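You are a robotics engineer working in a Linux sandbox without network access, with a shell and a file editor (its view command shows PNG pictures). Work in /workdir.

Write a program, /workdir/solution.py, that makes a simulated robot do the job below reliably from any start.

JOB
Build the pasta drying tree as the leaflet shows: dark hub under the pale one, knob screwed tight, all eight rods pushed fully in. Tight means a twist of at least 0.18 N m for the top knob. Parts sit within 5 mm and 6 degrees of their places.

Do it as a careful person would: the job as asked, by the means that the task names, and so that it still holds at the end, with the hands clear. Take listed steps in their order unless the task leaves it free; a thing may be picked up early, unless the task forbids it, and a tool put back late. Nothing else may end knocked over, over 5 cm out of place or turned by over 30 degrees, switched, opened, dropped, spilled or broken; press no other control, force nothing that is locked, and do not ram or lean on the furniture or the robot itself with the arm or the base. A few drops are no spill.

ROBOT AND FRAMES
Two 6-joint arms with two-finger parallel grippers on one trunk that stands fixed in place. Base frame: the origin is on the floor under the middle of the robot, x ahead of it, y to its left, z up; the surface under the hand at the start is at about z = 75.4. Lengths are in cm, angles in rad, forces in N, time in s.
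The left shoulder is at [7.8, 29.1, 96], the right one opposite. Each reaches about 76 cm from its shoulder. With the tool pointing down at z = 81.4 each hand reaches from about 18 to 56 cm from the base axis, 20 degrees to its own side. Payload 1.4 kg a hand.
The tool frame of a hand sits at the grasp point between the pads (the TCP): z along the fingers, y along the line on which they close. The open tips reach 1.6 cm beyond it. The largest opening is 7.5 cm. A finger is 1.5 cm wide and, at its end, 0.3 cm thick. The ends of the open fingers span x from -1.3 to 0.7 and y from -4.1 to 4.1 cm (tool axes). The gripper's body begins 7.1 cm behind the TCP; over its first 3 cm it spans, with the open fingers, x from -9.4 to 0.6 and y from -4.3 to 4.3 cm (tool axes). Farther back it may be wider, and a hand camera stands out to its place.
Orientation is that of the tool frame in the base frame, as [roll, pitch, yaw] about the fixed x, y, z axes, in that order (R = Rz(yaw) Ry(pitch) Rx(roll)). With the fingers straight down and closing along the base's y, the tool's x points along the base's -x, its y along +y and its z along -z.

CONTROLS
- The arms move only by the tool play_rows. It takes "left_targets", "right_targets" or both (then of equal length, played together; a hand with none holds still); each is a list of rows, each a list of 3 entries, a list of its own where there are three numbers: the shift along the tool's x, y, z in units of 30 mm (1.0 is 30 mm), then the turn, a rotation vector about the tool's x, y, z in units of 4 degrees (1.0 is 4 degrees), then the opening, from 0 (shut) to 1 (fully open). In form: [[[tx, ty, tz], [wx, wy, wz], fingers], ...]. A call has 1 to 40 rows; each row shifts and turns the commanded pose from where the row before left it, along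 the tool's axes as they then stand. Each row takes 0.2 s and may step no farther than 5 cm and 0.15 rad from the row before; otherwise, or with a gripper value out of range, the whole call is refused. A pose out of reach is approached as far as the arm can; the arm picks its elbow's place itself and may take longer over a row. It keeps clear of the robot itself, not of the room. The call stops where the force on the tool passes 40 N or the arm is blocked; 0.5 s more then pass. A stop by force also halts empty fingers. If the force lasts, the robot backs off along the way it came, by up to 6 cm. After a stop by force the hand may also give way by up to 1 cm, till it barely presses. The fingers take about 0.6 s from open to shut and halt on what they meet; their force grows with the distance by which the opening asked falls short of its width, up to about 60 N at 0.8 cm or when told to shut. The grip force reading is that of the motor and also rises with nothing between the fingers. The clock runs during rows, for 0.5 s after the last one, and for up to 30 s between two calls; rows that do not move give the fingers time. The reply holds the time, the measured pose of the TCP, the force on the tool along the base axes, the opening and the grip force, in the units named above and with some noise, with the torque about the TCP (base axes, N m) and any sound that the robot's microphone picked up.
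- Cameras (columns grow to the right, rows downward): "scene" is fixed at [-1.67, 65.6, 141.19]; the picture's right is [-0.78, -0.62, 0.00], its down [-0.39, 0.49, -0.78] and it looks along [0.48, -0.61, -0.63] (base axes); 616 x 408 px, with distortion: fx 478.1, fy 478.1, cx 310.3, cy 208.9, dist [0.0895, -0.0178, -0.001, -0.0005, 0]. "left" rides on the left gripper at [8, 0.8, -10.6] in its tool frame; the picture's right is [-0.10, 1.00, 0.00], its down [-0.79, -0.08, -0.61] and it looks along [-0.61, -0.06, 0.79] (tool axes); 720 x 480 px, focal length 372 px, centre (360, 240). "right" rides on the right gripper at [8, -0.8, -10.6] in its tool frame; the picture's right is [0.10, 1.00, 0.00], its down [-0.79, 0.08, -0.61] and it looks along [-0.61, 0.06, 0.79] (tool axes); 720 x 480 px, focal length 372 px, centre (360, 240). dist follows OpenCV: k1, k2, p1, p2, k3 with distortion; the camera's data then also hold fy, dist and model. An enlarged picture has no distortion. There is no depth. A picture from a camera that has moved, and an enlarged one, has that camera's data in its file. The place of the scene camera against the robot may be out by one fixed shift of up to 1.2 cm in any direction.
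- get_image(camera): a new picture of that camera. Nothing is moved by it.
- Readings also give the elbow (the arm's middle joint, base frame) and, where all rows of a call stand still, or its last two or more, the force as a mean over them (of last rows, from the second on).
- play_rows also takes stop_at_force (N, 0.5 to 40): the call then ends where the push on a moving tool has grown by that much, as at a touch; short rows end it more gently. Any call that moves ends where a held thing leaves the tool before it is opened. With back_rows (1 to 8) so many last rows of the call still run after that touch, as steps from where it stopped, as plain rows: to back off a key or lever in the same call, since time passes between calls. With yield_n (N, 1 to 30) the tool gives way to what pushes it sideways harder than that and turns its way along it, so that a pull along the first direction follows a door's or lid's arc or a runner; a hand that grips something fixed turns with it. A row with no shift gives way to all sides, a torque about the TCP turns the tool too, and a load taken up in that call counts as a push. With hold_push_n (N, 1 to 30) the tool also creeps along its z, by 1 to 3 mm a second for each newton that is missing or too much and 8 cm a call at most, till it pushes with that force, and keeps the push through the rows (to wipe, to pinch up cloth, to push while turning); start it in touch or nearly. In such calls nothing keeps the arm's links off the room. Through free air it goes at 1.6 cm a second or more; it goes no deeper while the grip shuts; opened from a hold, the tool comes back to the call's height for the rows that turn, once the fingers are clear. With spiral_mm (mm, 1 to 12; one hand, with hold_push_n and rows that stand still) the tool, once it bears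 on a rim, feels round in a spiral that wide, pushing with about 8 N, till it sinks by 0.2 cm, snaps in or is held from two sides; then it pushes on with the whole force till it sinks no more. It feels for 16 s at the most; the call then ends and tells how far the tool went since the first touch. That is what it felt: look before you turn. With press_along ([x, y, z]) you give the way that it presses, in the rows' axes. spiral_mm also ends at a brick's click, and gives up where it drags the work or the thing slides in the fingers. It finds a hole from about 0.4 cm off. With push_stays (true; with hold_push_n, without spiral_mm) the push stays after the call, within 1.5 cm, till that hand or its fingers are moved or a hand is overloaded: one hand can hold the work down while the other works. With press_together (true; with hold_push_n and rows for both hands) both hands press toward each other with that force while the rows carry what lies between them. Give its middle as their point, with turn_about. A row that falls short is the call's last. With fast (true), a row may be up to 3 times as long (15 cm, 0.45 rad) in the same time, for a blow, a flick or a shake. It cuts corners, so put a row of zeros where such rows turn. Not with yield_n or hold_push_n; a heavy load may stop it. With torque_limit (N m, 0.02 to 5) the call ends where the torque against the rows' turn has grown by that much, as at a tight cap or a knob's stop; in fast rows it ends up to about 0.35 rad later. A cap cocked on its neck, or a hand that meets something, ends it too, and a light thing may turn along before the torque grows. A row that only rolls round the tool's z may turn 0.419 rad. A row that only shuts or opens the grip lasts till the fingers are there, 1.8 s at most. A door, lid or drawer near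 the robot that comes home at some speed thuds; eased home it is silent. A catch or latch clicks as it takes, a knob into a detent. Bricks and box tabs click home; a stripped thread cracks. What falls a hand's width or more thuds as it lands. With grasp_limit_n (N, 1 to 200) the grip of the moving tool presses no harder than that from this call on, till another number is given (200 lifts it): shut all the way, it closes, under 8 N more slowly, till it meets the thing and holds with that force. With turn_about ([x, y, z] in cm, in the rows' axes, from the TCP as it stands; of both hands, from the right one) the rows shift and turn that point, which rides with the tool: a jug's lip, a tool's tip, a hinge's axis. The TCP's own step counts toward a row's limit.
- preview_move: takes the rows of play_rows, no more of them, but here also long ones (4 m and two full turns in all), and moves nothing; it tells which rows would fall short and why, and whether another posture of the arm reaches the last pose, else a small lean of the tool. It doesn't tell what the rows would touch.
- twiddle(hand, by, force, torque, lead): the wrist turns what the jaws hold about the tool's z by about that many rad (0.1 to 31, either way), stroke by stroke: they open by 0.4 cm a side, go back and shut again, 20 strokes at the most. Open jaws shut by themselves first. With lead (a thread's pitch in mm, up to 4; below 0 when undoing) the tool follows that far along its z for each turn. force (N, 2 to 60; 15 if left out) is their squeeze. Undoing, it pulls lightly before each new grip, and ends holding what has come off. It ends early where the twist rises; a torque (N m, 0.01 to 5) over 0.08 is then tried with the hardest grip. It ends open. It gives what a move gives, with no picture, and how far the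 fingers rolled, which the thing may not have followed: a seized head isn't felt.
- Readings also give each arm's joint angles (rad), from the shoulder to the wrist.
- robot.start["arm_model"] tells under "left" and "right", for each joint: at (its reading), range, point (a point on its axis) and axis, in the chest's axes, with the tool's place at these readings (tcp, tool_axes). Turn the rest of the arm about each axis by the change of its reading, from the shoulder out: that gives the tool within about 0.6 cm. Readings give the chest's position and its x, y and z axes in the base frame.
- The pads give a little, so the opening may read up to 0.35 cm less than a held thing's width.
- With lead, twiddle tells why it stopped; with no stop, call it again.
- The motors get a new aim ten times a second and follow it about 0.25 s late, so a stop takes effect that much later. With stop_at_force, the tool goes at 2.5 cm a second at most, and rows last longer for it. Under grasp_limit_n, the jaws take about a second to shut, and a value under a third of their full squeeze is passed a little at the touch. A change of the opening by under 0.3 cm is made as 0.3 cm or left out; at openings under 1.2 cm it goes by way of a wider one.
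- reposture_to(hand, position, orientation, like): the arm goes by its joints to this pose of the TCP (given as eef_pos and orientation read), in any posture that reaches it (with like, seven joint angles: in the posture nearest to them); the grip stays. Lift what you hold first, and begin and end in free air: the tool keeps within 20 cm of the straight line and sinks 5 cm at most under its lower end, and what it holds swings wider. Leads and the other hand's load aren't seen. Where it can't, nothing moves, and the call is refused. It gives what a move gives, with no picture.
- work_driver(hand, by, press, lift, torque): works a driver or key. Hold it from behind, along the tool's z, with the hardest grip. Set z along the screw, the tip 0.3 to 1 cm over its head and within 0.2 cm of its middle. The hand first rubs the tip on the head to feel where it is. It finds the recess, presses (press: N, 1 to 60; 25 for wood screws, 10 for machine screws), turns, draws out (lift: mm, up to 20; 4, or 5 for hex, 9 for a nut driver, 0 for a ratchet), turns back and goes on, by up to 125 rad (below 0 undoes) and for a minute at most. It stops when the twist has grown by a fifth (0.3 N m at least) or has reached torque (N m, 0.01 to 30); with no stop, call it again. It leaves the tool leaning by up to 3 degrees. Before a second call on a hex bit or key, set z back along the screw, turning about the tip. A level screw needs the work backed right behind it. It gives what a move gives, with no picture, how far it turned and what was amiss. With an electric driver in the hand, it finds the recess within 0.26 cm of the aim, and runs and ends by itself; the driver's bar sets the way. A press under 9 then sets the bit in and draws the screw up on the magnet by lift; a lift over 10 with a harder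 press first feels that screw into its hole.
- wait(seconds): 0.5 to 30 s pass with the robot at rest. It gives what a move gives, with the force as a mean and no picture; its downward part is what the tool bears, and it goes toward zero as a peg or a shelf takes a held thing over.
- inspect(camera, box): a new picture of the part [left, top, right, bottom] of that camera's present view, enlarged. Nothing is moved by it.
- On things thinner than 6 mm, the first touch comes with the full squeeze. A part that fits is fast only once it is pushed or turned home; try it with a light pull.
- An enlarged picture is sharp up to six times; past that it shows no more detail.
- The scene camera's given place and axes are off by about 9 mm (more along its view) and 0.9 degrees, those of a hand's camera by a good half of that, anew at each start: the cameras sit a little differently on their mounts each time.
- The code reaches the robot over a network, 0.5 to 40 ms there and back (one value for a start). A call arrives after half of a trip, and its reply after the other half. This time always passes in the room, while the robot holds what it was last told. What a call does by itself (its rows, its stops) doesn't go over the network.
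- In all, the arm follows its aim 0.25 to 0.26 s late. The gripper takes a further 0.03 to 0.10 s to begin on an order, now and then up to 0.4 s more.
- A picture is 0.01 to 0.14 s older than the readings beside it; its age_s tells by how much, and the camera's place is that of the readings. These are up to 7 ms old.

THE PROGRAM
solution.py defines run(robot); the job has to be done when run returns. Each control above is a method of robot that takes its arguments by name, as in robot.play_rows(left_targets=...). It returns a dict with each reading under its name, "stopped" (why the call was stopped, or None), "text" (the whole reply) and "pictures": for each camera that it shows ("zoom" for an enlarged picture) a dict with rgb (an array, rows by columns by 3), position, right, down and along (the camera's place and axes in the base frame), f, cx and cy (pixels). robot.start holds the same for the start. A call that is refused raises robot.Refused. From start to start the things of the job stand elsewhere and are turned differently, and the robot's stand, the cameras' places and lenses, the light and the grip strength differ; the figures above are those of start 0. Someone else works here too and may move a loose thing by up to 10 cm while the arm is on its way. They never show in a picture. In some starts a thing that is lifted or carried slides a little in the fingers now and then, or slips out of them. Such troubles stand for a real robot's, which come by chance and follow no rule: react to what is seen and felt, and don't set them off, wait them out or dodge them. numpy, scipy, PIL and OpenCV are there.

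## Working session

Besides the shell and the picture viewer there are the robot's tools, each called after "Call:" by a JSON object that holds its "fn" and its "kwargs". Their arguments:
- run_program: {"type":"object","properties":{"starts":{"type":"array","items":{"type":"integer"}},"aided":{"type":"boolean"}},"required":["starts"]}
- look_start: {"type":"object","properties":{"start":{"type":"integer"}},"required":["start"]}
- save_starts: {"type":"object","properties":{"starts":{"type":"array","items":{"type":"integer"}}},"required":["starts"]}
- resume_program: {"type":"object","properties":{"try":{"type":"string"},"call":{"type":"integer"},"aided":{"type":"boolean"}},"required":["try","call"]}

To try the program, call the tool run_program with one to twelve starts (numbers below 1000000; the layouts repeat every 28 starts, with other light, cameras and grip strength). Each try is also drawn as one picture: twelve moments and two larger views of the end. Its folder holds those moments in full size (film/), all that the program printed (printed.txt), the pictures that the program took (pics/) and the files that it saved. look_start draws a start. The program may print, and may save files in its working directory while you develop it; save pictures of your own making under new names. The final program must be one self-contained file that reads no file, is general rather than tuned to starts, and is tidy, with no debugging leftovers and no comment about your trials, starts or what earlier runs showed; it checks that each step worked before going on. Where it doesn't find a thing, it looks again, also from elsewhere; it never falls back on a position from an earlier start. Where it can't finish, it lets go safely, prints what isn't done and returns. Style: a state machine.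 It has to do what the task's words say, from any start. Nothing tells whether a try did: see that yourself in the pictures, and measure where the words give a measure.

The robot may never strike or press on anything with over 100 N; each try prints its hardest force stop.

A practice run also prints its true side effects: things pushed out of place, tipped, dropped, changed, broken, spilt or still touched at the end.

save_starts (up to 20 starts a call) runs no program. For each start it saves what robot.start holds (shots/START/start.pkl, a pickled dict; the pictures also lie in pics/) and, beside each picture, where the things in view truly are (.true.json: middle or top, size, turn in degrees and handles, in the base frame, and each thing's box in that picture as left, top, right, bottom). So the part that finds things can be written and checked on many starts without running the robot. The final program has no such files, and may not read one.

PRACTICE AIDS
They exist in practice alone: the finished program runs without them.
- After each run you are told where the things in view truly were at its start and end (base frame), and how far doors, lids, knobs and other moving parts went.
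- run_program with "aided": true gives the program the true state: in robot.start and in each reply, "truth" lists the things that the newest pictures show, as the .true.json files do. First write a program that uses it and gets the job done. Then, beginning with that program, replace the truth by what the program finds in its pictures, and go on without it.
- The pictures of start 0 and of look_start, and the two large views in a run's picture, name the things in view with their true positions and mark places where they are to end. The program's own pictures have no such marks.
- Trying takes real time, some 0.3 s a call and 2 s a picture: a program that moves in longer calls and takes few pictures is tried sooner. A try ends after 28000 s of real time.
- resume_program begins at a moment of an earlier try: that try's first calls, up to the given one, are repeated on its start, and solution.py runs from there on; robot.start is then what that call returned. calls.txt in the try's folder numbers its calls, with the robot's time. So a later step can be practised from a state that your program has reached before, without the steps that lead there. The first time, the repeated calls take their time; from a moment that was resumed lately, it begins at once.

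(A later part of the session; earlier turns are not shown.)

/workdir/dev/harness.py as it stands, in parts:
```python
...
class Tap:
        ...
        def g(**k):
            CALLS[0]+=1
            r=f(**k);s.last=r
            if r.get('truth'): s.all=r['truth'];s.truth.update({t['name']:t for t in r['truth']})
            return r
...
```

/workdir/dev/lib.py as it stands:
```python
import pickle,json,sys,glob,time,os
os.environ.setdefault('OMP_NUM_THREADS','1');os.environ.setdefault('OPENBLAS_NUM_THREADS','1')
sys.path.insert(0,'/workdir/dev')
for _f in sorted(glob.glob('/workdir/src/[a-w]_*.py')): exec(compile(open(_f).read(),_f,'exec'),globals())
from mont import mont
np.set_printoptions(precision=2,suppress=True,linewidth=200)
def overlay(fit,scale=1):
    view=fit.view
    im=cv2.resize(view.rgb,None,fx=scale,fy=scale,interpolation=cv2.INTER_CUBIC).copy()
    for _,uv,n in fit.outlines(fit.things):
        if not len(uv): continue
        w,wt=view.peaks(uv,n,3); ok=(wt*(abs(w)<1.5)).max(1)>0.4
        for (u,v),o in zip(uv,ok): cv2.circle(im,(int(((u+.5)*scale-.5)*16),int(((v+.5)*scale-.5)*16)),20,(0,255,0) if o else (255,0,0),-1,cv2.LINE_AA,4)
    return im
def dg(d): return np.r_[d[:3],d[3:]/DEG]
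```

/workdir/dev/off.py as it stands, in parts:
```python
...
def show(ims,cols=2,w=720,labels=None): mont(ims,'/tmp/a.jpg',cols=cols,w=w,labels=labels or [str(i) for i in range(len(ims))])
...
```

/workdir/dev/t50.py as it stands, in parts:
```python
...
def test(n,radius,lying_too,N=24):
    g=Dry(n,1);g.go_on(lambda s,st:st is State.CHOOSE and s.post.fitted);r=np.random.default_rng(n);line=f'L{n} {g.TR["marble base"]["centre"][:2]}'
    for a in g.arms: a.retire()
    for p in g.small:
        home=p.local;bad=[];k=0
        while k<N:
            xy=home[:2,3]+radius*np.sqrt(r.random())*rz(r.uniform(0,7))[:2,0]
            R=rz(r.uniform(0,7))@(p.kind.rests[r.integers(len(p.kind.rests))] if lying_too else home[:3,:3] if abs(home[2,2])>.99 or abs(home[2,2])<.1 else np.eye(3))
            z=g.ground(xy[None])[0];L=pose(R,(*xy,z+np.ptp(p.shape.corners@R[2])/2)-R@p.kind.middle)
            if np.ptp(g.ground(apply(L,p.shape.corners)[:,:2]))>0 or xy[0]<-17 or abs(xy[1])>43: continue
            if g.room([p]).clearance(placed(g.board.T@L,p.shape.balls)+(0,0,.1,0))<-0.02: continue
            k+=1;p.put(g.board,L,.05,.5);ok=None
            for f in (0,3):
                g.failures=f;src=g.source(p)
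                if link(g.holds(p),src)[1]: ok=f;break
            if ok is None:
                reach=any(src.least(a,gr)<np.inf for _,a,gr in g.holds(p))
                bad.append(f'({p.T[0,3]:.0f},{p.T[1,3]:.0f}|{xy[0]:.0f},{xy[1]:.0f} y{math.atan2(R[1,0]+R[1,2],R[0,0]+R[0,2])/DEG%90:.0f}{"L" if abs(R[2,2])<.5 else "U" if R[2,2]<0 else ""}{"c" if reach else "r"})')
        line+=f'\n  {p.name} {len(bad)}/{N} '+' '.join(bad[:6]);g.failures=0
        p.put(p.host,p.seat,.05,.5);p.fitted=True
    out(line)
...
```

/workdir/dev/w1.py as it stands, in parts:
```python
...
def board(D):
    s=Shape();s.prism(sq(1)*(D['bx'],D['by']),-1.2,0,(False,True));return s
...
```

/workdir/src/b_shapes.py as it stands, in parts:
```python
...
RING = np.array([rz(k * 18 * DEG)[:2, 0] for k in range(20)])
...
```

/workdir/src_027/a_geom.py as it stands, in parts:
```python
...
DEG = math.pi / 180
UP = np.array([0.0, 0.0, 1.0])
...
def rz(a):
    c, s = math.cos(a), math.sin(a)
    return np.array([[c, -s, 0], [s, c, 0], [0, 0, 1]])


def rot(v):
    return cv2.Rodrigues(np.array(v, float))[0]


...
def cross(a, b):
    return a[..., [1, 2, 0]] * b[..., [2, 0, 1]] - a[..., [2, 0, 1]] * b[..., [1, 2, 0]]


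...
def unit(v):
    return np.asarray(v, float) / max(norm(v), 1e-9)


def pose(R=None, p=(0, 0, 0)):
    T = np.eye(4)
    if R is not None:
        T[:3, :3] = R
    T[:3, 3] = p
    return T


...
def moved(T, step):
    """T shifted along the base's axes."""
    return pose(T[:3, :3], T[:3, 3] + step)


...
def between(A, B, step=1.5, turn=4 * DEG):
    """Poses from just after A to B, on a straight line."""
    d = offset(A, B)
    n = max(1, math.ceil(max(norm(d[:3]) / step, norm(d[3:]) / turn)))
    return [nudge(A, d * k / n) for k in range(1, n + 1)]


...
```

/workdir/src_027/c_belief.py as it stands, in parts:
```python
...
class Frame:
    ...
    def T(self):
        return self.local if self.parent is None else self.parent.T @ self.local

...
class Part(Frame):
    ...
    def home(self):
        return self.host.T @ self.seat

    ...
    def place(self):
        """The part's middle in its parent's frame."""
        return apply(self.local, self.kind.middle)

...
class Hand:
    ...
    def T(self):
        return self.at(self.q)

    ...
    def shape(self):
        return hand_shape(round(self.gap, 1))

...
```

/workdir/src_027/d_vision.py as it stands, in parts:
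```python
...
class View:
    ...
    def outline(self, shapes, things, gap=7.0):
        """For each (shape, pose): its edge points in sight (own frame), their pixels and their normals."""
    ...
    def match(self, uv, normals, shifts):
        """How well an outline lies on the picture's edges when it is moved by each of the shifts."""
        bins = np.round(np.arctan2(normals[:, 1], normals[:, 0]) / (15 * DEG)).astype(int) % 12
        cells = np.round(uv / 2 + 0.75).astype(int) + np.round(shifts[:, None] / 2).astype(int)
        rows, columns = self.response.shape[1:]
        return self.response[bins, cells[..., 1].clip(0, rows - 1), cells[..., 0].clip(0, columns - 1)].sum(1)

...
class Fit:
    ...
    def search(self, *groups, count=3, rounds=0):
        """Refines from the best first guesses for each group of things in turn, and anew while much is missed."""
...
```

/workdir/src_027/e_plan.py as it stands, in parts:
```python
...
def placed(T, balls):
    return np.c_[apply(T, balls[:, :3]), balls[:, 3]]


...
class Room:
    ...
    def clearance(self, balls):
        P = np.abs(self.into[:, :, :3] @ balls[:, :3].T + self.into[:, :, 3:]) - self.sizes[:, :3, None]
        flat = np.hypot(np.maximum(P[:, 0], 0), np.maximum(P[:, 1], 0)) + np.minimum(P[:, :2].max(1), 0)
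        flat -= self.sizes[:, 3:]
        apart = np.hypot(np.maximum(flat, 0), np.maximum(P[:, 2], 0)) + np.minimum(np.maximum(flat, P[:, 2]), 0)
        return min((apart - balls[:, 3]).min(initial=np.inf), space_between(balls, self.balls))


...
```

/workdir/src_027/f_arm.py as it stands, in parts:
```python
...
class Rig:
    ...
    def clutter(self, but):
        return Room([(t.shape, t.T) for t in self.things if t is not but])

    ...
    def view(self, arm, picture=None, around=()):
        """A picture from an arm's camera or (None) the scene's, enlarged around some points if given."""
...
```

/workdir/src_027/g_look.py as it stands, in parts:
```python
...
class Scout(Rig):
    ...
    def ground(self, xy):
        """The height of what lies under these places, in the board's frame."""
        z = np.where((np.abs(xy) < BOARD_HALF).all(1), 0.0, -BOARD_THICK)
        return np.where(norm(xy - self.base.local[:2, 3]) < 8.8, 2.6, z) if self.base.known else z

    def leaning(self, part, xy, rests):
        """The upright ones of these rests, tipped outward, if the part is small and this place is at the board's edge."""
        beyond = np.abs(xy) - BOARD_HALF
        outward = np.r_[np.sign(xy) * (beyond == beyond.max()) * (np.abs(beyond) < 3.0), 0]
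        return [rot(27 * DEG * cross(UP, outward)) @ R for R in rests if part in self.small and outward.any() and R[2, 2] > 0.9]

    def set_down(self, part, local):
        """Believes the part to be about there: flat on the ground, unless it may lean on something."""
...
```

```bash
cd /workdir; for d in runs/02[4-7]*; do grep -h -E "^== SURVEY" $d/printed.txt | head -1 | sed 's/.*T://' > /tmp/t0; r=$(grep -h -A3 -E "TROUBLE.*(not where it was|nowhere)" $d/printed.txt | grep -E "^== RECOVER" | head -2 | sed 's/call.*T://'); if [ -n "$r" ]; then echo "# $(basename $d)"; cat /tmp/t0; echo "$r"; fi; done | sed 's/base\[[^ ]*//; s/post\[[^ ]*//' | cut -c1-170
```

```text
# 024_start30
== SURVEY None call 0 t0 wall 0
== RECOVER dark hub  dark[51.9,8.9,78.0]y-89t0 pale[52.0,25.5,78.0]y-90t0 knob[60.3,-26.6,77.0]y-88t88 
== RECOVER pale hub  dark[43.0,-7.0,100.7]y-91t0 pale[52.0,25.5,78.0]y-90t0 knob[60.3,-26.6,77.0]y-88t88 
# 024_start39
== SURVEY None call 0 t0 wall 0
== RECOVER pale hub  dark[38.0,-7.0,100.7]y-90t0 pale[47.0,25.5,78.0]y-90t0 knob[52.6,-31.3,78.2]y-58t0 
== RECOVER rod 7  dark[38.1,-7.0,100.7]y-90t0 rod[29.0,-6.9,100.7]y0t77 rod[44.4,-0.6,103.4]y45t61 pale[38.0,-7.0,103.5]y-135t0 rod[47.1,-7.1,100.6]y-1t59 rod[37.9,-16.0,
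# 024_start52
== SURVEY None call 0 t0 wall 0
== RECOVER pale hub  dark[58.0,3.0,100.7]y90t180 pale[67.0,35.5,78.0]y-90t0 knob[44.7,-36.5,77.6]y131t30 
== RECOVER pale hub  dark[58.0,3.0,100.7]y90t180 pale[27.2,12.8,3.2]y0t90 knob[44.7,-36.5,77.6]y131t30 
# 024_start55
== SURVEY None call 0 t0 wall 0
== RECOVER pale hub  dark[53.0,8.0,100.7]y-90t0 pale[42.9,32.5,1.8]y-115t180 knob[70.4,-12.6,77.0]y-86t88 
== RECOVER pale hub  dark[53.0,8.0,100.7]y-90t0 knob[70.4,-12.6,77.0]y-86t88 
# 025_start64
== SURVEY None call 0 t0 wall 0
== RECOVER pale hub  dark[38.0,-2.0,100.7]y-1t0 pale[47.0,30.5,78.0]y-90t0 knob[56.4,-28.6,77.0]y-89t0 
# 025_start67
== SURVEY None call 0 t0 wall 0
== RECOVER dark hub  dark[47.0,16.0,78.0]y-90t0 pale[47.0,25.5,78.0]y-90t0 knob[52.6,-31.3,78.2]y-58t0 
== RECOVER dark hub  dark[47.0,16.0,78.0]y-90t0 pale[47.0,25.5,78.0]y-90t0 knob[52.6,-31.3,78.2]y-58t0 
# 025_start83
== SURVEY None call 0 t0 wall 1
== RECOVER pale hub  dark[53.0,8.0,100.7]y-91t0 pale[62.0,40.5,78.0]y-90t0 knob[70.4,-12.6,77.0]y-86t88  chai[77.0,-49.1,46.3]y180t0
# 026_start108
== SURVEY None call 0 t0 wall 1
== RECOVER base  dark[67.0,26.0,78.0]y-90t0 pale[67.0,35.5,78.0]y-90t0 knob[44.7,-36.5,77.6]y131t30 
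== RECOVER pale hub  dark[58.0,3.0,100.7]y-89t0 pale[66.9,29.4,78.0]y-95t0 knob[44.7,-36.5,77.6]y131t30 
# 026_start77
== SURVEY None call 0 t0 wall 1
== RECOVER base  dark[57.0,36.0,78.0]y-90t0 pale[57.0,45.5,78.0]y-90t0 knob[62.9,-4.6,78.2]y-161t0 
== RECOVER dark hub  dark[57.0,36.0,78.0]y-90t0 pale[57.0,45.5,78.0]y-90t0 knob[62.9,-4.6,78.2]y-161t0 
# 027_start117
== SURVEY None call 0 t0 wall 1
== RECOVER pale hub  dark[43.0,-7.0,100.7]y90t0 pale[48.7,20.6,78.0]y-88t0 knob[55.1,-31.4,78.2]y15t0 
# 027_start126
== SURVEY None call 0 t0 wall 2
== RECOVER pale hub  dark[38.0,-2.0,100.7]y-1t0 pale[48.1,22.6,78.0]y-88t0 knob[39.7,-19.3,78.2]y95t0 
```

```bash
cd /workdir/dev; python3 - <<'E'
s=open('t50.py').read()
s=s.replace("R=rz(r.uniform(0,7))@(","R=rz(r.uniform(0,7) if lying_too else r.uniform(-.1,.1))@(")
s=s.replace("+(0,0,.1,0))<-0.02: continue","+(0,0,.1,0))<-0.02 or not lying_too and (g.clutter(p).clearance(placed(g.board.T@L,p.shape.balls)+(0,0,2.5,1))<0 or z!=g.ground(home[None,:2,3])[0]): continue")
open('t50.py','w').write(s)
E
(timeout 560 python3 t50.py "[0,2,4,7,12,15]" 10 0 > /tmp/s1.txt 2>&1 & timeout 560 python3 t50.py "[16,27,17,21,24,26]" 10 0 > /tmp/s2.txt 2>&1; wait); cat /tmp/s1.txt /tmp/s2.txt | grep -v '^ post\|^ base\| 0/24' | cut -c1-200
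```

```text
L0 [48.0, 8.0]
L2 [43.0, -7.0]
  knob 15/24 (67,-24|25,-17 y4Lc) (67,-21|24,-14 y0Lc) (67,-30|25,-23 y86Lc) (68,-31|26,-24 y4Lc) (68,-25|26,-18 y85Lc) (70,-24|28,-17 y89Lc)
L4 [38.0, -2.0]
  knob 11/24 (62,-23|25,-21 y86Lc) (63,-23|26,-21 y84Lc) (63,-20|26,-18 y89Lc) (64,-20|27,-18 y89Lc) (62,-21|25,-19 y86Lc) (62,-26|25,-24 y6Lc)
L7 [48.0, 8.0]
L12 [48.0, 8.0]
L15 [43.0, 13.0]
L16 [53.0, 8.0]
  dark hub 2/24 (63,34|11,26 y3c) (61,34|9,26 y4c)
L27 [53.0, 8.0]
  knob 18/24 (78,-9|26,-17 y2Lc) (77,-16|25,-24 y3Lc) (74,-20|22,-28 y0Lc) (78,-17|26,-25 y5Lc) (80,-10|28,-18 y3Lr) (77,-17|25,-25 y88Lc)
L17 [43.0, 3.0]
L21 [48.0, 13.0]
L24 (58, 3)
  dark hub 1/24 (66,29|9,26 y2c)
L26 [38.0, 3.0]
```

```bash
cd /workdir; cat dev/harness.py | cut -c1-240; python3 - <<'E'
import glob,re
for d in sorted(glob.glob('/workdir/runs/02[567]*')):
    st='';out=[];n=0
    for l in open(d+'/printed.txt'):
        if l.startswith('=='): st=l.split(' call')[0][3:];n=0
        m=re.match(r'\s+#(\d+) look (left|right) f372',l)
        if m and st.startswith('PRESENT'):
            n+=1;name=st[8:]
            k=re.search(re.escape(name)+r'(\(NO\))?\[([^\]]*)\]',l.split('|')[-1])
            if k and n<=2:
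                v=[float(x) for x in k.group(2).split()]
                if max(map(abs,v[:3]))>0.55 or max(map(abs,v[3:]))>5 or k.group(1): out.append(f"{name}#{m.group(1)}.{n}{k.group(1) or ''}{[round(x,1) for x in v]}".replace(' ',''))
    print(d[-12:],' '.join(out)[:330])
E
```

```text
# ---- development harness (never part of the final program)
import zlib, pickle, time, os, sys, glob, traceback
np.set_printoptions(precision=2,suppress=True,linewidth=220)
def dg(d): return np.r_[d[:3],d[3:]/DEG]
LOG=[];CALLS=[0];T0=time.time()
def overlay(view,things):
    im=view.rgb.copy()
    for _,uv,n in view.outline([(t.shape,t.T) for t in things],things):
        if not len(uv): continue
        w,wt=view.peaks(uv,n,3); ok=(wt*(abs(w)<1.5)).max(1)>0.4
        for (u,v),o in zip(uv,ok): cv2.circle(im,(int(u*16),int(v*16)),20,(0,255,0) if o else (255,0,0),-1,cv2.LINE_AA,4)
    return im
class Tap:
    def __init__(s,robot): s.robot=robot;s.start=robot.start;s.Refused=robot.Refused;s.truth={t['name']:t for t in robot.start.get('truth') or []}
    def __getattr__(s,name):
        f=getattr(s.robot,name)
        def g(**k):
            CALLS[0]+=1
            r=f(**k);s.last=r
            if r.get('truth'): s.all=r['truth'];s.truth.update({t['name']:t for t in r['truth']})
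            return r
        return g
def extra(r): return ' | '.join(l for l in r['text'].split('\n') if l and not l.startswith(('left_','right_','chest','clock','left joints','right joints')))
_call=Rig.call
def call(self,control,**k):
    st=_call(self,control,**k);r=self.reply
    for a in self.arms:
        if a.side+'_targets' in k or k.get('hand')==a.side or control=='wait':
            n=len(k.get(a.side+'_targets',[]))
            print(f"  #{CALLS[0]} t{r['clock']:.1f} {a.side[0].upper()} {control[:4]} n{n} p{a.T[:3,3]} F{a.reading('ft_force')} M{a.reading('torque')} g{a.gap} {float(a.reading('gripper_force')):.0f}",{x:y for x,y in k.items() if not x.end
    LOG.append(dict(call=CALLS[0],control=control,args=k,reply={x:y for x,y in r.items() if x!='pictures'},q=[a.q for a in self.arms],aimed=[a.aimed for a in self.arms],T=[a.T for a in self.arms]))
    return st
Rig.call=call
_examine=Scout.examine
def examine(self,view,*targets):
    before={t:inv(view.T)@t.T for t in targets};Tb=inv(self.board.T)@view.frame.T;x0=self.belief.x.copy()
    out=_examine(self,view,*targets)
    f=Fit(self.belief,view,self.things);x=self.belief.x.copy();f.refine((1,));self.belief.x=x
    name=getattr(view.frame,'side','scene')
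    print(f"  #{CALLS[0]} look {name} f{view.f:.0f} hand{dg(offset(Tb,inv(self.board.T)@view.frame.T))}",' '.join(f"{t.name}:{f.found[t]:.0f}/{f.sought[t]}" for t in f.sought),'|',' '.join(f"{t.name}{'' if t in out else '(NO)'}{dg(offset(be
    cv2.imwrite(f'v{CALLS[0]:04d}_{name}.jpg',overlay(view,self.things)[...,::-1],[1,80])
    LOG.append(dict(call=CALLS[0],control='look',side=name,q=[a.q for a in self.arms],T=inv(self.board.T)@view.frame.T,things={t.name:inv(self.board.T)@t.T for t in self.things},sought={t.name:n for t,n in f.sought.items()}))
    return out
Scout.examine=examine
def frames_of(g): return [g.tripod,g.board,g.base,g.post,*g.hubs,g.knob,*g.rods]+g.arms
def state(g):
    frames=frames_of(g);ids={id(f):i for i,f in enumerate(frames)}
    def enc(v):
        if id(v) in ids: return ('@',ids[id(v)])
        if isinstance(v,(list,tuple,set)): return type(v)(enc(x) for x in v)
        if isinstance(v,dict): return {enc(k):enc(x) for k,x in v.items()}
        return v
    skip=('small','belief','shape','rig','robot','rests','reply','surroundings','arms','hubs','rods','parts','kind')
    return pickle.dumps(dict(x=g.belief.x,cov=g.belief.cov,calls=CALLS[0],clock=g.reply['clock'],reply={k:v for k,v in g.reply.items() if k not in('pictures','truth')},
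        state=[{k:enc(v) for k,v in vars(f).items() if k not in skip and not callable(v)} for f in frames+[g]]))
def unstate(g,blob):
    d=pickle.loads(blob);frames=frames_of(g);g.belief.x,g.belief.cov=d['x'],d['cov'];CALLS[0]=d['calls'];g.reply=d['reply']
    def dec(v):
        if isinstance(v,tuple) and len(v)==2 and isinstance(v[0],str) and v[0]=='@': return frames[v[1]]
        if isinstance(v,(list,tuple,set)): return type(v)(dec(x) for x in v)
        if isinstance(v,dict): return {dec(k):dec(x) for k,x in v.items()}
        return v
    for f,st in zip(frames+[g],d['state']): vars(f).update({k:dec(v) for k,v in st.items()})
    return d
def start_of(g): return {k:v for k,v in g.robot.start.items() if k!='truth'}
_view=Rig.view
def view(self,arm,picture=None,around=()):
    v=_view(self,arm,picture,around)
    if picture is None and isinstance(self.robot,Tap):
        if not os.path.exists('start.pkl'): pickle.dump(start_of(self),open('start.pkl','wb'))
        pic=dict(next(iter(self.robot.last['pictures'].values())));pic['rgb']=zlib.crc32(np.ascontiguousarray(pic['rgb']).tobytes())
        with open('views.pkl','ab') as f: pickle.dump((CALLS[0],arm and arm.side,pic,zlib.compress(state(self),1),self.robot.last.get('truth')),f)
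    return v
Rig.view=view
def snapshot(g,tag):
    """Remembers the state as of the latest call (which must be one that returns readings)."""
    g.call('wait',seconds=0.5)
    if not os.path.exists('start.pkl'): pickle.dump(start_of(g),open('start.pkl','wb'))
    open(f'snap_{tag}.pkl','wb').write(state(g));print(f'SNAP {tag} call {CALLS[0]} clock {g.reply["clock"]}')
def restore(cls,robot,run,tag):
    now=robot.start;robot.start=pickle.load(open(f'/workdir/runs/{run}/start.pkl','rb'));g=cls(robot);d=unstate(g,open(f'/workdir/runs/{run}/snap_{tag}.pkl','rb').read())
    print('restored; clock',d['clock'],now['clock']);g.call('wait',seconds=0.5);return g
def run(robot):
    try: experiment(Tap(robot))
    except Exception: traceback.print_exc(file=sys.stdout)
    finally:
        pickle.dump(LOG,open('log.pkl','wb'));print('.'*2400);print('wall %.0f cpu %.0f calls %d'%(time.time()-T0,time.process_time(),CALLS[0]))
/025_start56 
/025_start58 
/025_start60 rod8#742.1[-0.1,-0.1,-0.7,0.1,-0.7,-0.0]
/025_start64 rod6#392.2[0.2,0.7,-0.0,-2.1,0.6,0.0] rod2#537.2[0.2,0.7,-0.4,-0.4,-0.2,0.0] rod3#587.2[0.3,-0.6,-0.0,-1.0,-0.5,-0.0]
/025_start67 
/025_start72 
/025_start73 rod3#557.2[0.5,-0.8,0.0,-0.6,-0.3,0.0] rod3#580.2[0.3,-0.6,0.1,0.1,0.1,0.0]
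/025_start80 
/025_start82 
/025_start83 rod2#617.2[0.1,0.2,-0.6,-1.6,1.0,-0.0]
026_start100 knob#183.1[0.1,-0.0,-0.1,1.4,5.2,-0.0] rod3#648.2[0.3,-0.6,0.1,-0.0,0.2,-0.0]
026_start108 
026_start111 
/026_start57 rod3#620.2[0.3,-0.6,-0.1,-1.4,-0.5,-0.0]
/026_start59 rod3#599.2[0.4,-0.7,-0.0,-1.5,-0.6,-0.0]
/026_start62 darkhub#83.2[0.0,0.0,-0.7,0.3,-0.8,-0.2] palehub#118.1[-1.0,0.1,0.1,-0.4,4.9,-1.5] palehub#120.2[0.1,-0.9,-0.8,-4.3,-0.2,0.6]
/026_start69 knob#175.2[-0.7,-0.7,-1.5,-2.1,2.1,-0.0]
/026_start71 rod3#598.2[0.3,-0.6,-0.0,-0.7,-0.3,-0.0] rod3#796.2[0.3,-0.7,0.0,-0.8,-0.3,-0.0]
/026_start76 rod3#558.2[0.8,-0.9,-0.1,0.9,1.2,-0.0]
/026_start77 
/026_start78 knob#136.1[-0.2,-0.4,0.8,4.0,-3.4,-0.0]
/026_start95 palehub#126.2[0.1,0.0,-0.6,0.1,-1.5,0.1]
027_start112 
027_start114 rod3#585.2[0.4,-0.6,-0.0,0.2,0.1,0.0]
027_start116 
027_start117 
027_start118 
027_start119 palehub#109.2[-0.0,0.1,-0.7,1.3,0.1,0.1] knob#143.2[-0.3,-0.3,-1.5,-0.6,1.1,-0.0]
027_start120 rod1#393.2[0.2,-0.7,-0.4,-3.2,-1.0,0.0] rod2#520.2[0.2,0.8,-0.1,1.5,-0.4,-0.0] rod2#542.2[0.2,0.8,-0.0,1.6,-0.4,-0.0] rod3#599.2[0.4,-0.7,0.0,-0.6,-0.3,0.0]
027_start121 
027_start122 
027_start124 rod1#354.2[0.3,-0.6,0.4,-1.1,-0.4,-0.0]
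027_start126 rod2#510.2[0.1,0.6,-0.1,0.2,-0.3,0.0]
027_start129 
```

```bash
cd /workdir; cat src/d_vision.py
```

```text
# ---------------------------------------------------------------- fitting the shapes' edges to pictures

SHAPE_DOUBT = spread(0.025, 0.15)
SLIP_STEP = 0.05
SLIPS = np.arange(-90, 91) * SLIP_STEP


def given_pose(picture):
    u, _, v = np.linalg.svd(np.c_[picture["right"], picture["down"], picture["along"]])
    return pose(u @ v, picture["position"])


class View:
    """A picture from a camera that is fixed at `mount` in a frame; the arms may stand in its way."""

    def __init__(self, picture, frame, mount, arms=()):
        self.frame, self.mount, self.arms = frame, mount, arms
        self.balls = np.vstack([np.zeros((0, 4))] + [arm.balls(arm.q) for arm in arms if arm is not frame])
        self.rgb, self.f = picture["rgb"], picture["f"]
        self.centre = np.array([picture["cx"], picture["cy"]]) - 0.5
        self.size = np.array(self.rgb.shape[1::-1])
        if "dist" in picture:
            K = np.array([[self.f, 0, self.centre[0]], [0, self.f, self.centre[1]], [0, 0, 1]])
            self.rgb = cv2.undistort(self.rgb, K, np.array(picture["dist"]))

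    def tone(self):
        """Brightness, warmth and greenness, on a log scale."""
        mix = np.array([[1, 1, 1], [2.5, 0, -2.5], [-1.5, 3, -1.5]], np.float32) / 3
        return cv2.GaussianBlur(np.log(self.rgb.astype(np.float32) + 25.0) @ mix.T, (0, 0), 0.8)

    @property
    def T(self):
        return self.frame.T @ self.mount

    def pixels(self, P):
        """Where points in the camera's axes fall in the picture."""
        return self.centre + self.f * P[..., :2] / np.maximum(P[..., 2:], 0.5)

    def shows(self, P):
        uv = self.pixels(P)
        return (P[..., 2] > 1) & (uv > 5).all(-1) & (uv < self.size - 6).all(-1)

    def may_show(self, thing):
        P = apply(inv(self.T) @ thing.T, np.vstack([thing.shape.corners, thing.shape.points[:1]]))
        uv = self.pixels(P)
        return P[:, 2].max() > 1 and (uv.max(0) > -100).all() and (uv.min(0) < self.size + 100).all()

    def tones(self, points):
        uv = self.pixels(apply(inv(self.T), points)).round().astype(int).clip(0, self.size - 1)
        return self.tone[uv[:, 1], uv[:, 0]]

    def sees(self, points, things, halo=0.0):
        seen = self.shows(apply(inv(self.T), points))
        seen[seen] = ~self.blocked(points[seen], things, halo)
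        return seen

    def blocked(self, points, things, halo=0.0):
        """Which of these points (base frame) the robot or the things hide; other arms count with a halo."""
        eye = self.T[:3, 3]
        hidden = PEDESTAL.hides(eye, points, 0.0)
        for thing in (*self.arms, *things):
            into = inv(thing.T)
            margin = 0.12 + halo * (thing is not self.frame) if thing in self.arms else -0.02
            hidden |= thing.shape.hides(apply(into, eye), apply(into, points), margin)
        rays, centres = points - eye, self.balls[:, :3] - eye
        lengths, along = np.square(rays).sum(1)[:, None], rays @ centres.T
        t = np.clip(along / lengths, 0, 1)
        squares = np.square(centres).sum(1) - 2 * t * along + t * t * lengths
        return hidden | (squares < (self.balls[:, 3] + halo) ** 2).any(1)

    def outline(self, shapes, things, gap=7.0):
        """For each (shape, pose): its edge points in sight (own frame), their pixels and their normals."""
        into, found = inv(self.T), []
        for shape, T in shapes:
            M = into @ T
            eye = inv(M)[:3, 3]
            points, tangents = shape.edges(eye, gap / self.f)
            keep = self.shows(apply(M, points)) & ~shape.hides(eye, points, -0.02)
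            found.append((M, points[keep], tangents[keep], apply(T, points[keep])))
        hidden = self.blocked(np.vstack([np.zeros((0, 3))] + [f[3] for f in found]), things)
        out = []
        for (M, points, tangents, _), gone in zip(found, np.split(hidden, np.cumsum([len(f[1]) for f in found], dtype=int))):
            P, t = apply(M, points[~gone]), tangents[~gone] @ M[:3, :3].T
            along = t[:, :2] * P[:, 2:] - P[:, :2] * t[:, 2:]
            out.append((points[~gone], self.pixels(P), along[:, ::-1] * (1, -1) / (norm(along)[:, None] + 1e-9)))
        return out

    def slopes(self, uv, normals, reach):
        """How steeply the picture changes across each sample, at each offset within reach."""
        across, total = np.arange(-reach - 2, reach + 3)[None, :, None] * normals[:, None], 0
        for s in (-3.0, -1.5, 0.0, 1.5, 3.0):
            cells = ((uv + s * normals[:, ::-1] * (1, -1))[:, None] + across).astype(np.float32)
            total = total + cv2.remap(self.tone, cells, None, cv2.INTER_CUBIC, borderMode=cv2.BORDER_REPLICATE)
        return norm(total[:, 2:] - total[:, :-2]) / 10

    def grain(self):
        uv = grid(0.05, 1, 0.05, 1, 0.07) * self.size
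        return np.median(self.slopes(uv, np.tile([1.0, 0.0], (len(uv), 1)), 3))

    def peaks(self, uv, normals, reach):
        """Offsets of the picture's edges across each sample, and a weight for each (zero where there is none)."""
        g = self.slopes(uv, normals, reach)
        a, b, c = g[:, :-2], g[:, 1:-1], g[:, 2:]
        top = (b >= a) & (b > c)
        where = np.arange(-reach, reach + 1) + top * 0.5 * (a - c) / np.minimum(a - 2 * b + c, -1e-9)
        floor = 0.002 + 2.3 * self.grain + 0.17 * g.max(1, keepdims=True)
        return where, top * b ** 4 / (b ** 4 + floor ** 4)

    def shrunk(self, f):
        """The same view at no more than that focal length."""
        k = min(1.0, f / self.f)
        rgb = cv2.resize(self.rgb, None, fx=k, fy=k, interpolation=cv2.INTER_AREA)
        cx, cy = k * (self.centre + 0.5)
        return View(dict(rgb=rgb, f=k * self.f, cx=cx, cy=cy), self.frame, self.mount, self.arms)

    def response(self):
        """For twelve directions, how clearly an edge runs across that direction, at half size."""
        small = cv2.resize(self.tone, None, fx=0.5, fy=0.5, interpolation=cv2.INTER_AREA)
        gx, gy = [cv2.Sobel(small, cv2.CV_32F, *d, scale=0.125) for d in ((1, 0), (0, 1))]
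        xx, xy, yy = (gx * gx).sum(2), (gx * gy).sum(2), (gy * gy).sum(2)
        maps = []
        for a in np.arange(12) * 15 * DEG:
            across = math.cos(a) ** 2 * xx + math.sin(2 * a) * xy + math.sin(a) ** 2 * yy
            e = np.maximum(3 * across - 2 * (xx + yy), 0) / (xx + yy + 0.02 ** 2)
            maps.append(cv2.GaussianBlur(e, (0, 0), 1.0) - 0.7 * cv2.GaussianBlur(e, (0, 0), 5.0))
        return np.pad(maps, ((0, 0), (1, 1), (1, 1)))

    def match(self, uv, normals, shifts):
        """How well an outline lies on the picture's edges when it is moved by each of the shifts."""
        bins = np.round(np.arctan2(normals[:, 1], normals[:, 0]) / (15 * DEG)).astype(int) % 12
        cells = np.round(uv / 2 + 0.75).astype(int) + np.round(shifts[:, None] / 2).astype(int)
        rows, columns = self.response.shape[1:]
        return self.response[bins, cells[..., 1].clip(0, rows - 1), cells[..., 0].clip(0, columns - 1)].sum(1)

    def relative(self, thing):
        """The thing's pose in the camera's axes, and its nudge there for a change of the belief."""
        M = inv(self.T) @ thing.T
        return M, thing.slope() - carry(self.mount @ M) @ self.frame.slope()

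    def drift(self, thing, point):
        """How a point of a thing slides and rolls in the picture with the belief, and where it is there."""
        M, A = self.relative(thing)
        A, P, R = carry(shift(*point)) @ A, apply(M, point), M[:3, :3]
        slide = self.f / P[2] * np.c_[np.eye(2), -P[:2] / P[2]] @ R @ A[:3]
        return np.vstack([slide, unit(P) @ R @ A[3:]]), self.pixels(P)

    def breaks(self, points, things):
        """How clearly the picture breaks off across all of some lines, step by step, and where they are in sight."""
        seen = minimum_filter1d(self.sees(points.reshape(-1, 3), things, 0.35).reshape(points.shape[:2]), 7)
        tone = cv2.remap(self.tone, self.pixels(apply(inv(self.T), points)).astype(np.float32), None, cv2.INTER_LINEAR)
        change = gaussian_filter1d(tone, 1.3, axis=1, order=1)
        change = norm(change - median_filter(change, (1, 15, 1))) + 0.001
        change, seen = np.exp((seen * np.log(change)).sum(0) / np.maximum(seen.sum(0), 1)), seen.sum(0) >= 3
        floor = 0.006 + 3 * np.percentile(change[seen], 35) if seen.any() else 1.0
        return seen * (change == maximum_filter1d(change, 7)) * change ** 2 / (change ** 2 + floor ** 2), seen

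    def backing(self, shape, T, things):
        """How many of the edge samples of a shape at T the picture shows, less those that it does not."""
        (_, uv, normals), = self.outline([(shape, T)], things)
        return (2 * self.peaks(uv, normals, 3)[1].max(1) - 1).sum() if len(uv) else 0.0

    def shaft_end(self, thing, things):
        """A point on the clearest end of a shaft's silhouette, how much farther along the axis it shows, and the doubt of that."""
        (bare, girth), others = thing.shape.shaft, [t for t in things if t is not thing]
        eye, score, ends = apply(inv(thing.T), self.T[:3, 3]), -0.3 * np.minimum(np.abs(SLIPS), 1), []
        for z, outward in bare:
            facing = max(0.0, outward * (eye[2] - z) / norm(eye[:2]))
            rim = girth[girth @ unit(eye[:2]) * (-1 if facing else 1) > 0.55 * norm(girth)]
            clarity, seen = self.breaks(apply(thing.T, np.stack([level(rim, z + outward * s) for s in SLIPS], 1)), others)
            face = np.zeros(5 + round(2 * facing * girth.max() / SLIP_STEP))
            score += (clarity - 0.35 * seen - np.r_[face, np.cumsum(clarity ** 4)][:len(SLIPS)])[::outward]
            ends.append((clarity[::outward], np.r_[rim.mean(0), z]))
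        best, odds = score.argmax(), np.exp(10 * (score - score.max()))
        clarity, point = max(ends, key=lambda end: end[0][best])
        doubt = math.sqrt(np.average((SLIPS - SLIPS[best]) ** 2, weights=odds * (odds > 0.05)))
        before, after = [self.backing(thing.shape, thing.T @ shift(z=slip), others) for slip in (0, SLIPS[best])]
        return (point, SLIPS[best], doubt) if clarity[best] > 0.4 and doubt < 0.6 and after > before - 8 else None


class Fit:
    """A tentative change of the belief that lays the things' edges on those of a picture."""

    def __init__(self, belief, view, things, others=()):
        self.belief, self.view = belief, view
        self.things, self.others = [[t for t in some if view.may_show(t)] for some in (things, others)]
        self.prior = belief.x.copy()
        self.found, self.sought, self.cost, self.gain = {}, {}, 0.0, None

    def share(self, thing):
        return self.found.get(thing, 0.0) / max(self.sought.get(thing, 0), 1)

    @property
    def overall(self):
        return sum(self.found.values()) / max(sum(self.sought.values()), 1)

    @property
    def clean(self):
        return self.overall > 0.8 and all(self.share(t) > 0.7 for t, count in self.sought.items() if count > 25)

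    def outlines(self, things):
        return self.view.outline([(t.shape, t.T) for t in things], self.things + self.others)

    def evidence(self, thing, samples, blur):
        """Normal equations for the thing's nudge against the camera, no surer than the shapes are."""
        (points, uv, normals, where, weight), view = samples, self.view
        M, A = view.relative(thing)
        P = apply(M, points)
        scale = view.f / P[:, 2:]
        miss = where - ((view.pixels(P) - uv) * normals).sum(1)[:, None]
        width = np.hypot(blur, 0.02 * scale)
        w = weight * np.exp(-0.5 * (miss / width) ** 2)
        w /= (w.sum(1, keepdims=True) + 0.25) * (1.5 * width) ** 2
        self.found[thing] = (weight * (np.abs(miss) < np.hypot(1.2, 0.04 * scale))).max(1).sum()
        self.sought[thing] = len(points)
        pull = scale * np.c_[normals, -(normals * P[:, :2]).sum(1) / P[:, 2]] @ M[:3, :3]
        middle = points.mean(0)
        J = np.c_[pull, cross(points - middle, pull)]
        H, g = (J * w.sum(1, keepdims=True)).T @ J, J.T @ (w * miss).sum(1)
        depth = thing.shape.depth_doubts[thing.parent is view.frame] * np.r_[P.mean(0) @ M[:3, :3], 0, 0, 0]
        soften = np.linalg.inv(np.eye(6) + H @ (np.diag(SHAPE_DOUBT ** 2) + np.outer(depth, depth)))
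        return carry(shift(*middle)) @ A, soften @ H, soften @ g

    def refine(self, blurs):
        """Returns the support: edges found, less those missed and the surprise of the change."""
        belief = self.belief
        for blur in blurs:
            self.found, self.sought, self.gain = {}, {}, None
            sets = [(thing, (points, uv, normals, *self.view.peaks(uv, normals, int(2.5 * blur + 3))))
                    for thing, (points, uv, normals) in zip(self.things, self.outlines(self.things)) if len(points) > 3]
            for _ in range(3 if sets else 0):
                A, H, g = zip(*[self.evidence(thing, samples, blur) for thing, samples in sets])
                A, H, g = np.vstack(A), block_diag(*H), np.concatenate(g)
                spill = belief.cov @ A.T
                weigh = np.linalg.inv(np.eye(len(g)) + H @ A @ spill)
                pull = weigh @ (g + H @ A @ (belief.x - self.prior))
                belief.x = self.prior + spill @ pull
                self.cost, self.gain = pull @ A @ spill @ pull, (spill, weigh @ H)
        return sum(self.found.values()) - 0.25 * sum(self.sought.values()) - 0.5 * self.cost

    def guesses(self, movers, count):
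        """Beliefs under which the movers, slid and rolled across the picture, lie well on its edges."""
        belief, view, out = self.belief, self.view, []
        outlines = self.outlines(movers)
        lead, (points, _, _) = max(zip(movers, outlines), key=lambda pair: len(pair[1][0]))
        uv, normals = [np.vstack([o[k] for o in outlines]) for k in (1, 2)]
        if len(points) < 6:
            return out
        uv, normals = uv[::1 + len(uv) // 250], normals[::1 + len(uv) // 250]
        J, pivot = view.drift(lead, points.mean(0))
        S = J @ belief.cov @ J.T + np.diag([4.0, 4.0, 1e-5])
        reach = np.minimum(3 * np.sqrt(np.diag(S)), (130, 130, 0.3))
        axes = [np.arange(-(r // 2), r // 2 + 1) * 2 for r in reach[:2]]
        shifts = np.stack(np.meshgrid(*axes), -1).reshape(-1, 2)
        step = 5.0 / norm(uv - pivot).mean()
        for roll in np.arange(-(reach[2] // step), reach[2] // step + 1) * step:
            R = rz(roll)[:2, :2]
            tries = level(shifts, roll)
            score = view.match(pivot + (uv - pivot) @ R.T, normals @ R.T, shifts)
            score = (score - 0.15 * (tries @ np.linalg.inv(S) * tries).sum(1)).reshape(len(axes[1]), -1)
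            tops = np.flatnonzero(score >= cv2.dilate(score, np.ones((5, 5))))
            out += [(score.flat[i], tries[i]) for i in tops[np.argsort(-score.flat[tops])[:count]]]
        out.sort(key=lambda guess: -guess[0])
        apart = [d for score, d in out[:count] if score > 0.5 * out[0][0] and (norm(d[:2]) > 5 or d[2])]
        return [belief.x + belief.cov @ J.T @ np.linalg.solve(S, d) for d in apart]

    def shakes(self, movers, count):
        """Beliefs drawn at random under which the movers keep their place in the picture."""
        belief, points = self.belief, [apply(t.T, o[0]) for t, o in zip(movers, self.outlines(movers))]
        lead = max(zip(movers, points), key=lambda pair: len(pair[1]))[0]
        if sum(map(len, points)) < 6:
            return []
        J, _ = self.view.drift(lead, apply(inv(lead.T), np.vstack(points).mean(0)))
        values, vectors = np.linalg.eigh(belief.cov)
        draws = belief.rng.normal(size=(count, len(values))) * np.sqrt(values.clip(0)) @ vectors.T
        undo = np.linalg.solve(J @ belief.cov @ J.T + np.diag([25.0, 25.0, 1e-4]), J @ belief.cov)
        return list(belief.x + draws - draws @ J.T @ undo)

    def search(self, *groups, count=3, rounds=0):
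        """Refines from the best first guesses for each group of things in turn, and anew while much is missed."""
        def best_of(starts, blurs):
            results = []
            for self.belief.x in starts:
                results.append((self.refine(blurs), self.belief.x))
            self.belief.x = max(results, key=lambda result: result[0])[1]

        best = (-np.inf, None)
        for k in range(1 + rounds):
            for movers in groups:
                best_of([self.belief.x] + self.guesses(movers, count) + self.shakes(movers, 5 * (k > 0)), (6, 3.5, 2))
            best = max(best, (self.refine((2, 1.2, 1)), self.belief.x), key=lambda result: result[0])
            self.belief.x = best[1]
            if self.clean:
                break
        return self.refine((1,))

    def undo(self):
        self.belief.x = self.prior.copy()

    def anew(self):
        self.undo()
        return Fit(self.belief, self.view, self.things)

    def commit(self):
        if self.gain is not None:
            spill, weigh = self.gain
            cov = self.belief.cov - spill @ weigh @ spill.T
            self.belief.cov = (cov + cov.T) / 2


def true_mount(side, picture):
    """Where the camera really sits on the hand, from the outline of the open fingers."""
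    belief = Belief()
    camera, fingers = Frame(belief, "camera"), Frame(belief, "fingers", open_fingers_shape())
    camera.put(None, camera_mount(side), 0.5, 0.3)
    fingers.put(None, np.eye(4), 0, 0)
    fit, results = Fit(belief, View(picture, camera, np.eye(4)), [fingers]), []
    for depth in (-0.7, 0.0, 0.7):
        belief.x = fit.prior + depth * (np.arange(12) == 2)
        results.append((fit.search([fingers]), camera.T))
    return max(results, key=lambda result: result[0])[1]
```

```bash
cd /workdir/dev; python3 - <<'E'
from off import *
ims=[cv2.imread(f'/workdir/runs/028_start131/{n}')[...,::-1] for n in ('v0050_right.jpg','v0062_right.jpg')]
f=sorted(glob.glob('/workdir/runs/028_start131/pics/*scene*.png'));print([os.path.basename(x) for x in f][:8])
ims+=[cv2.imread('/workdir/runs/028_start131/v0067_scene.jpg')[...,::-1],cv2.imread(f[2])[...,::-1]]
show(ims,2,600)
E
```

```text
['000_scene.png', '006_scene.png', '024_scene.png', '069_scene.png', '102_scene.png', '145_scene.png', '180_scene.png', '214_scene.png']
```

View /tmp/a.jpg

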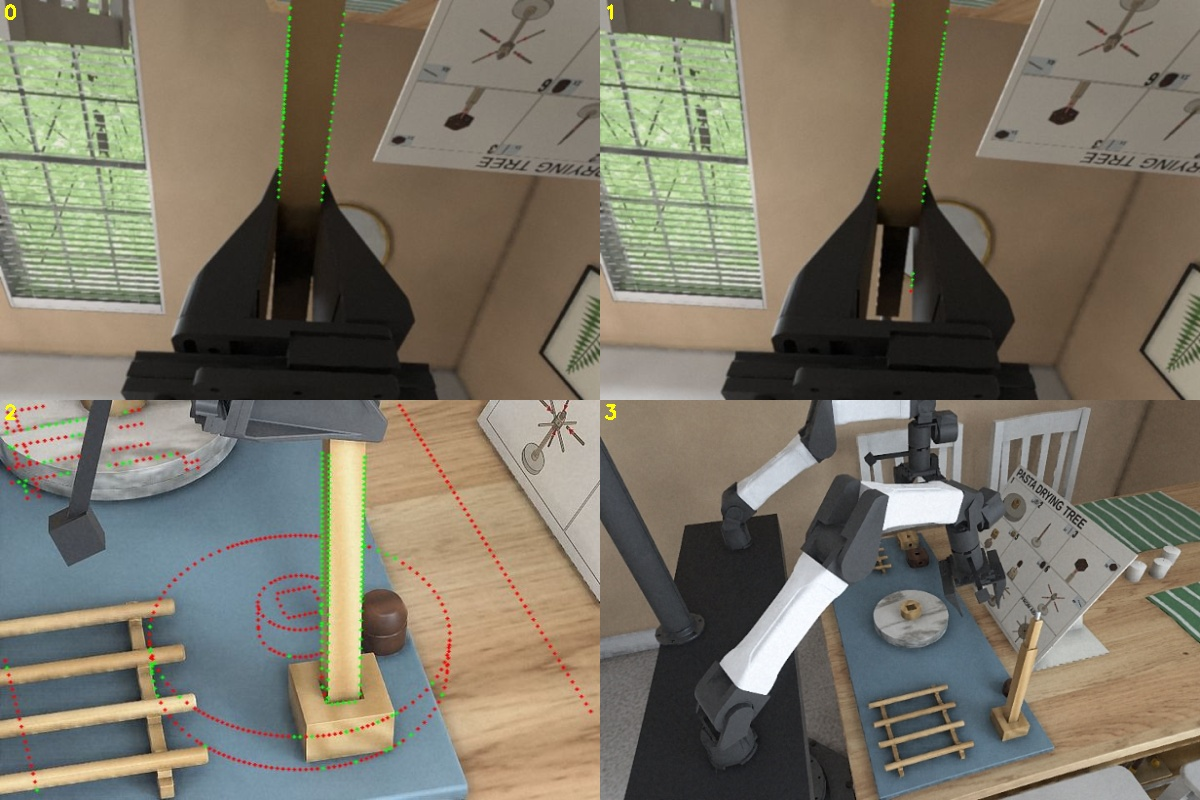

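```bash
cd /workdir/dev; cat t35.py; cp -r ../src ../src_028; python3 - <<'E'
from ed import *
between('g','    def leaning(','    def set_down(','''    def leaning(self, part, place, rests):
        """For a small part at a step in the ground: the upright ones of these rests, tipped downhill and raised by the step."""
        around = self.ground(place[:2] + 3.0 * RING) - self.ground(place[None, :2])
        if part not in self.small or not around.any():
            return []
        tip = rot(27 * DEG * cross(unit(np.r_[around @ RING, 0]), UP))
        return [(tip @ R, max(around.mean(), 0.0) * UP) for R in rests if R[2, 2] > 0.9]

''')
between('g','                turns = rests + self.leaning','        return [T for _, T in sorted(out, key=lambda pair: -pair[0])]\n\n    def sighting','''                turns = [(R, 0.0) for R in rests] + self.leaning(part, places[cells[centre]], rests)
                poses = [pose(R, rise - R @ part.kind.middle) for R, rise in turns]
                outlines = view.outline([(part.shape, board @ moved(T, places[cells[centre]])) for T in poses], self.things, 5.0)
                for T, (_, at, normals) in zip(poses, outlines):
                    if len(at) > 9:
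                        score = view.match(at, normals, uv - uv[centre]) / (len(at) + 10) + 0.15 * like[cells]
                        out.append((score.max(), moved(T, places[cells[score.argmax()]])))
''')
E
grep -n "def moved" -A3 ../src/a_geom.py; grep -n "def unit" -A2 ../src/a_geom.py; cd ..; dev/q.sh 028_start143 '!!|==|spot' 150 | tail -32
```

```text
# replay a confirm: t35.py RUN call part [x y]
from off import *
import sys
def sightings(self, view, part, area=WHOLE_TABLE, verbose=True):
    part.anchor, tried, out = None, [], []
    others, room = self.things, self.clutter(part)
    middle = apply(self.board.T, (np.mean(area[:2]), np.mean(area[2:]), 0))
    coarse = view if area is WHOLE_TABLE else view.shrunk(13 * norm(middle - view.T[:3, 3]))
    cs=self.candidates(coarse, part, area);print(len(cs),'candidates')
    for T in cs:
        place = apply(T, part.kind.middle)
        near = [R for p, R in tried if norm(place - p) < 2]
        if len(tried) > 19: break
        if len(near) > 11 or sum(R[2] @ T[2, :3] > 0.9 for R in near) > 3: continue
        self.set_down(part, T)
        c0=room.clearance(placed(part.T, part.shape.balls))
        if c0 < -1.0: print('clash',place,T[:3,2],c0);continue
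        tried.append((place, T[:3, :3]))
        rough, fit = Fit(self.belief, coarse, [part], others), Fit(self.belief, view, [part], others)
        rough.refine((4, 2.5, 1.5)); fit.refine((2, 1.2, 1))
        balls = placed(part.T, part.shape.balls)
        like=self.likeness(view, part, balls[:, :3]).mean()
        merit = fit.found.get(part, 0) / (fit.sought.get(part, 0) + 7) - 0.005 * fit.cost+ 0.3 * min(like - 0.3, 0)
        print(place,T[:3,2],'->',part.T[:3,3],part.T[:3,2],f'merit {merit:.2f} {fit.found.get(part,0):.0f}/{fit.sought.get(part,0)} cost {fit.cost:.1f} like {like:.2f} clear {room.clearance(balls):.2f}')
        out.append((merit,overlay(view,[part])))
        fit.undo()
    part.anchor=None
    return sorted(out,key=lambda o:-o[0])
if __name__=='__main__':
    g,v=load(sys.argv[1],int(sys.argv[2]));p=[p for p in g.parts if p.name==sys.argv[3]][0]
    print([t for t in g.truth if p.name in t['name']])
    x,y,_=p.place if p.known else (float(sys.argv[4]),float(sys.argv[5]),0)
    print('believed',p.known and p.T[:3,3],x,y)
    o=sightings(g,v,p,(x-3,x+3,y-3,y+3))
    show([i for _,i in o[:4]] or [v.rgb],2,720)
72:def moved(T, step):
73-    """T shifted along the base's axes."""
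74-    return pose(T[:3, :3], T[:3, 3] + step)
75-
56:def unit(v):
57-    return np.asarray(v, float) / max(norm(v), 1e-9)
58-
558: > spot pale hub True [29.21 33.22 76.87] z[-0.08 -0.02 1.]
560: > spot pale hub False 
563: > spot pale hub True [28.38 -46.7 78.79] z[0.01 1. -0.09]
565: > spot pale hub False 
568: > spot pale hub False 
570: > spot pale hub False 
570: !! TROUBLE LOCATE the pale hub is nowhere to be seen
570: == RECOVER pale hub call 570 t1602 wall 2601 T:post[43.0,-7.0,92.0]y-91t0 dark[43.0,-7.0,100.7]y88t0 pale[49.1,2.4,79.4]y-49t36 knob[56.4,-27.3,7
576: == LOCATE pale hub call 576 t1615 wall 2613
583: > spot pale hub True [55.53 31.46 78.25] z[0.05 1. 0.03]
585: > spot pale hub False 
587: > spot pale hub False 
588: > spot pale hub True [67.86 -52.4 78.34] z[-0.24 0.97 0.]
590: > spot pale hub False 
593: > spot pale hub True [24.38 16.65 78.13] z[1. -0.01 -0.08]
595: > spot pale hub False 
598: > spot pale hub False 
600: > spot pale hub True [48.08 -0.57 81.38] z[0.38 0.27 0.89]
602: > spot pale hub False 
605: > spot pale hub False 
607: > spot pale hub False 
609: > spot pale hub False 
611: > spot pale hub False 
613: > spot pale hub False 
615: > spot pale hub True [40.37 -0.42 82.7] z[0.9 0.43 0.08]
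617: > spot pale hub False 
620: > spot pale hub False 
622: > spot pale hub False 
624: > spot pale hub False 
624: !! TROUBLE LOCATE the pale hub is nowhere to be seen
624: == RECOVER pale hub call 624 t1785 wall 2862 T:post[43.0,-7.0,92.0]y-91t0 dark[43.0,-7.0,100.7]y88t0 pale[49.1,2.4,79.4]y-49t36 knob[56.4,-27.3,7
630: == FINISH pale hub call 630 t1797 wall 2874 T:post[43.0,-7.0,92.0]y-91t0 dark[43.0,-7.0,100.7]y88t0 pale[49.1,2.4,79.4]y-49t36 knob[56.4,-27.3,78
```

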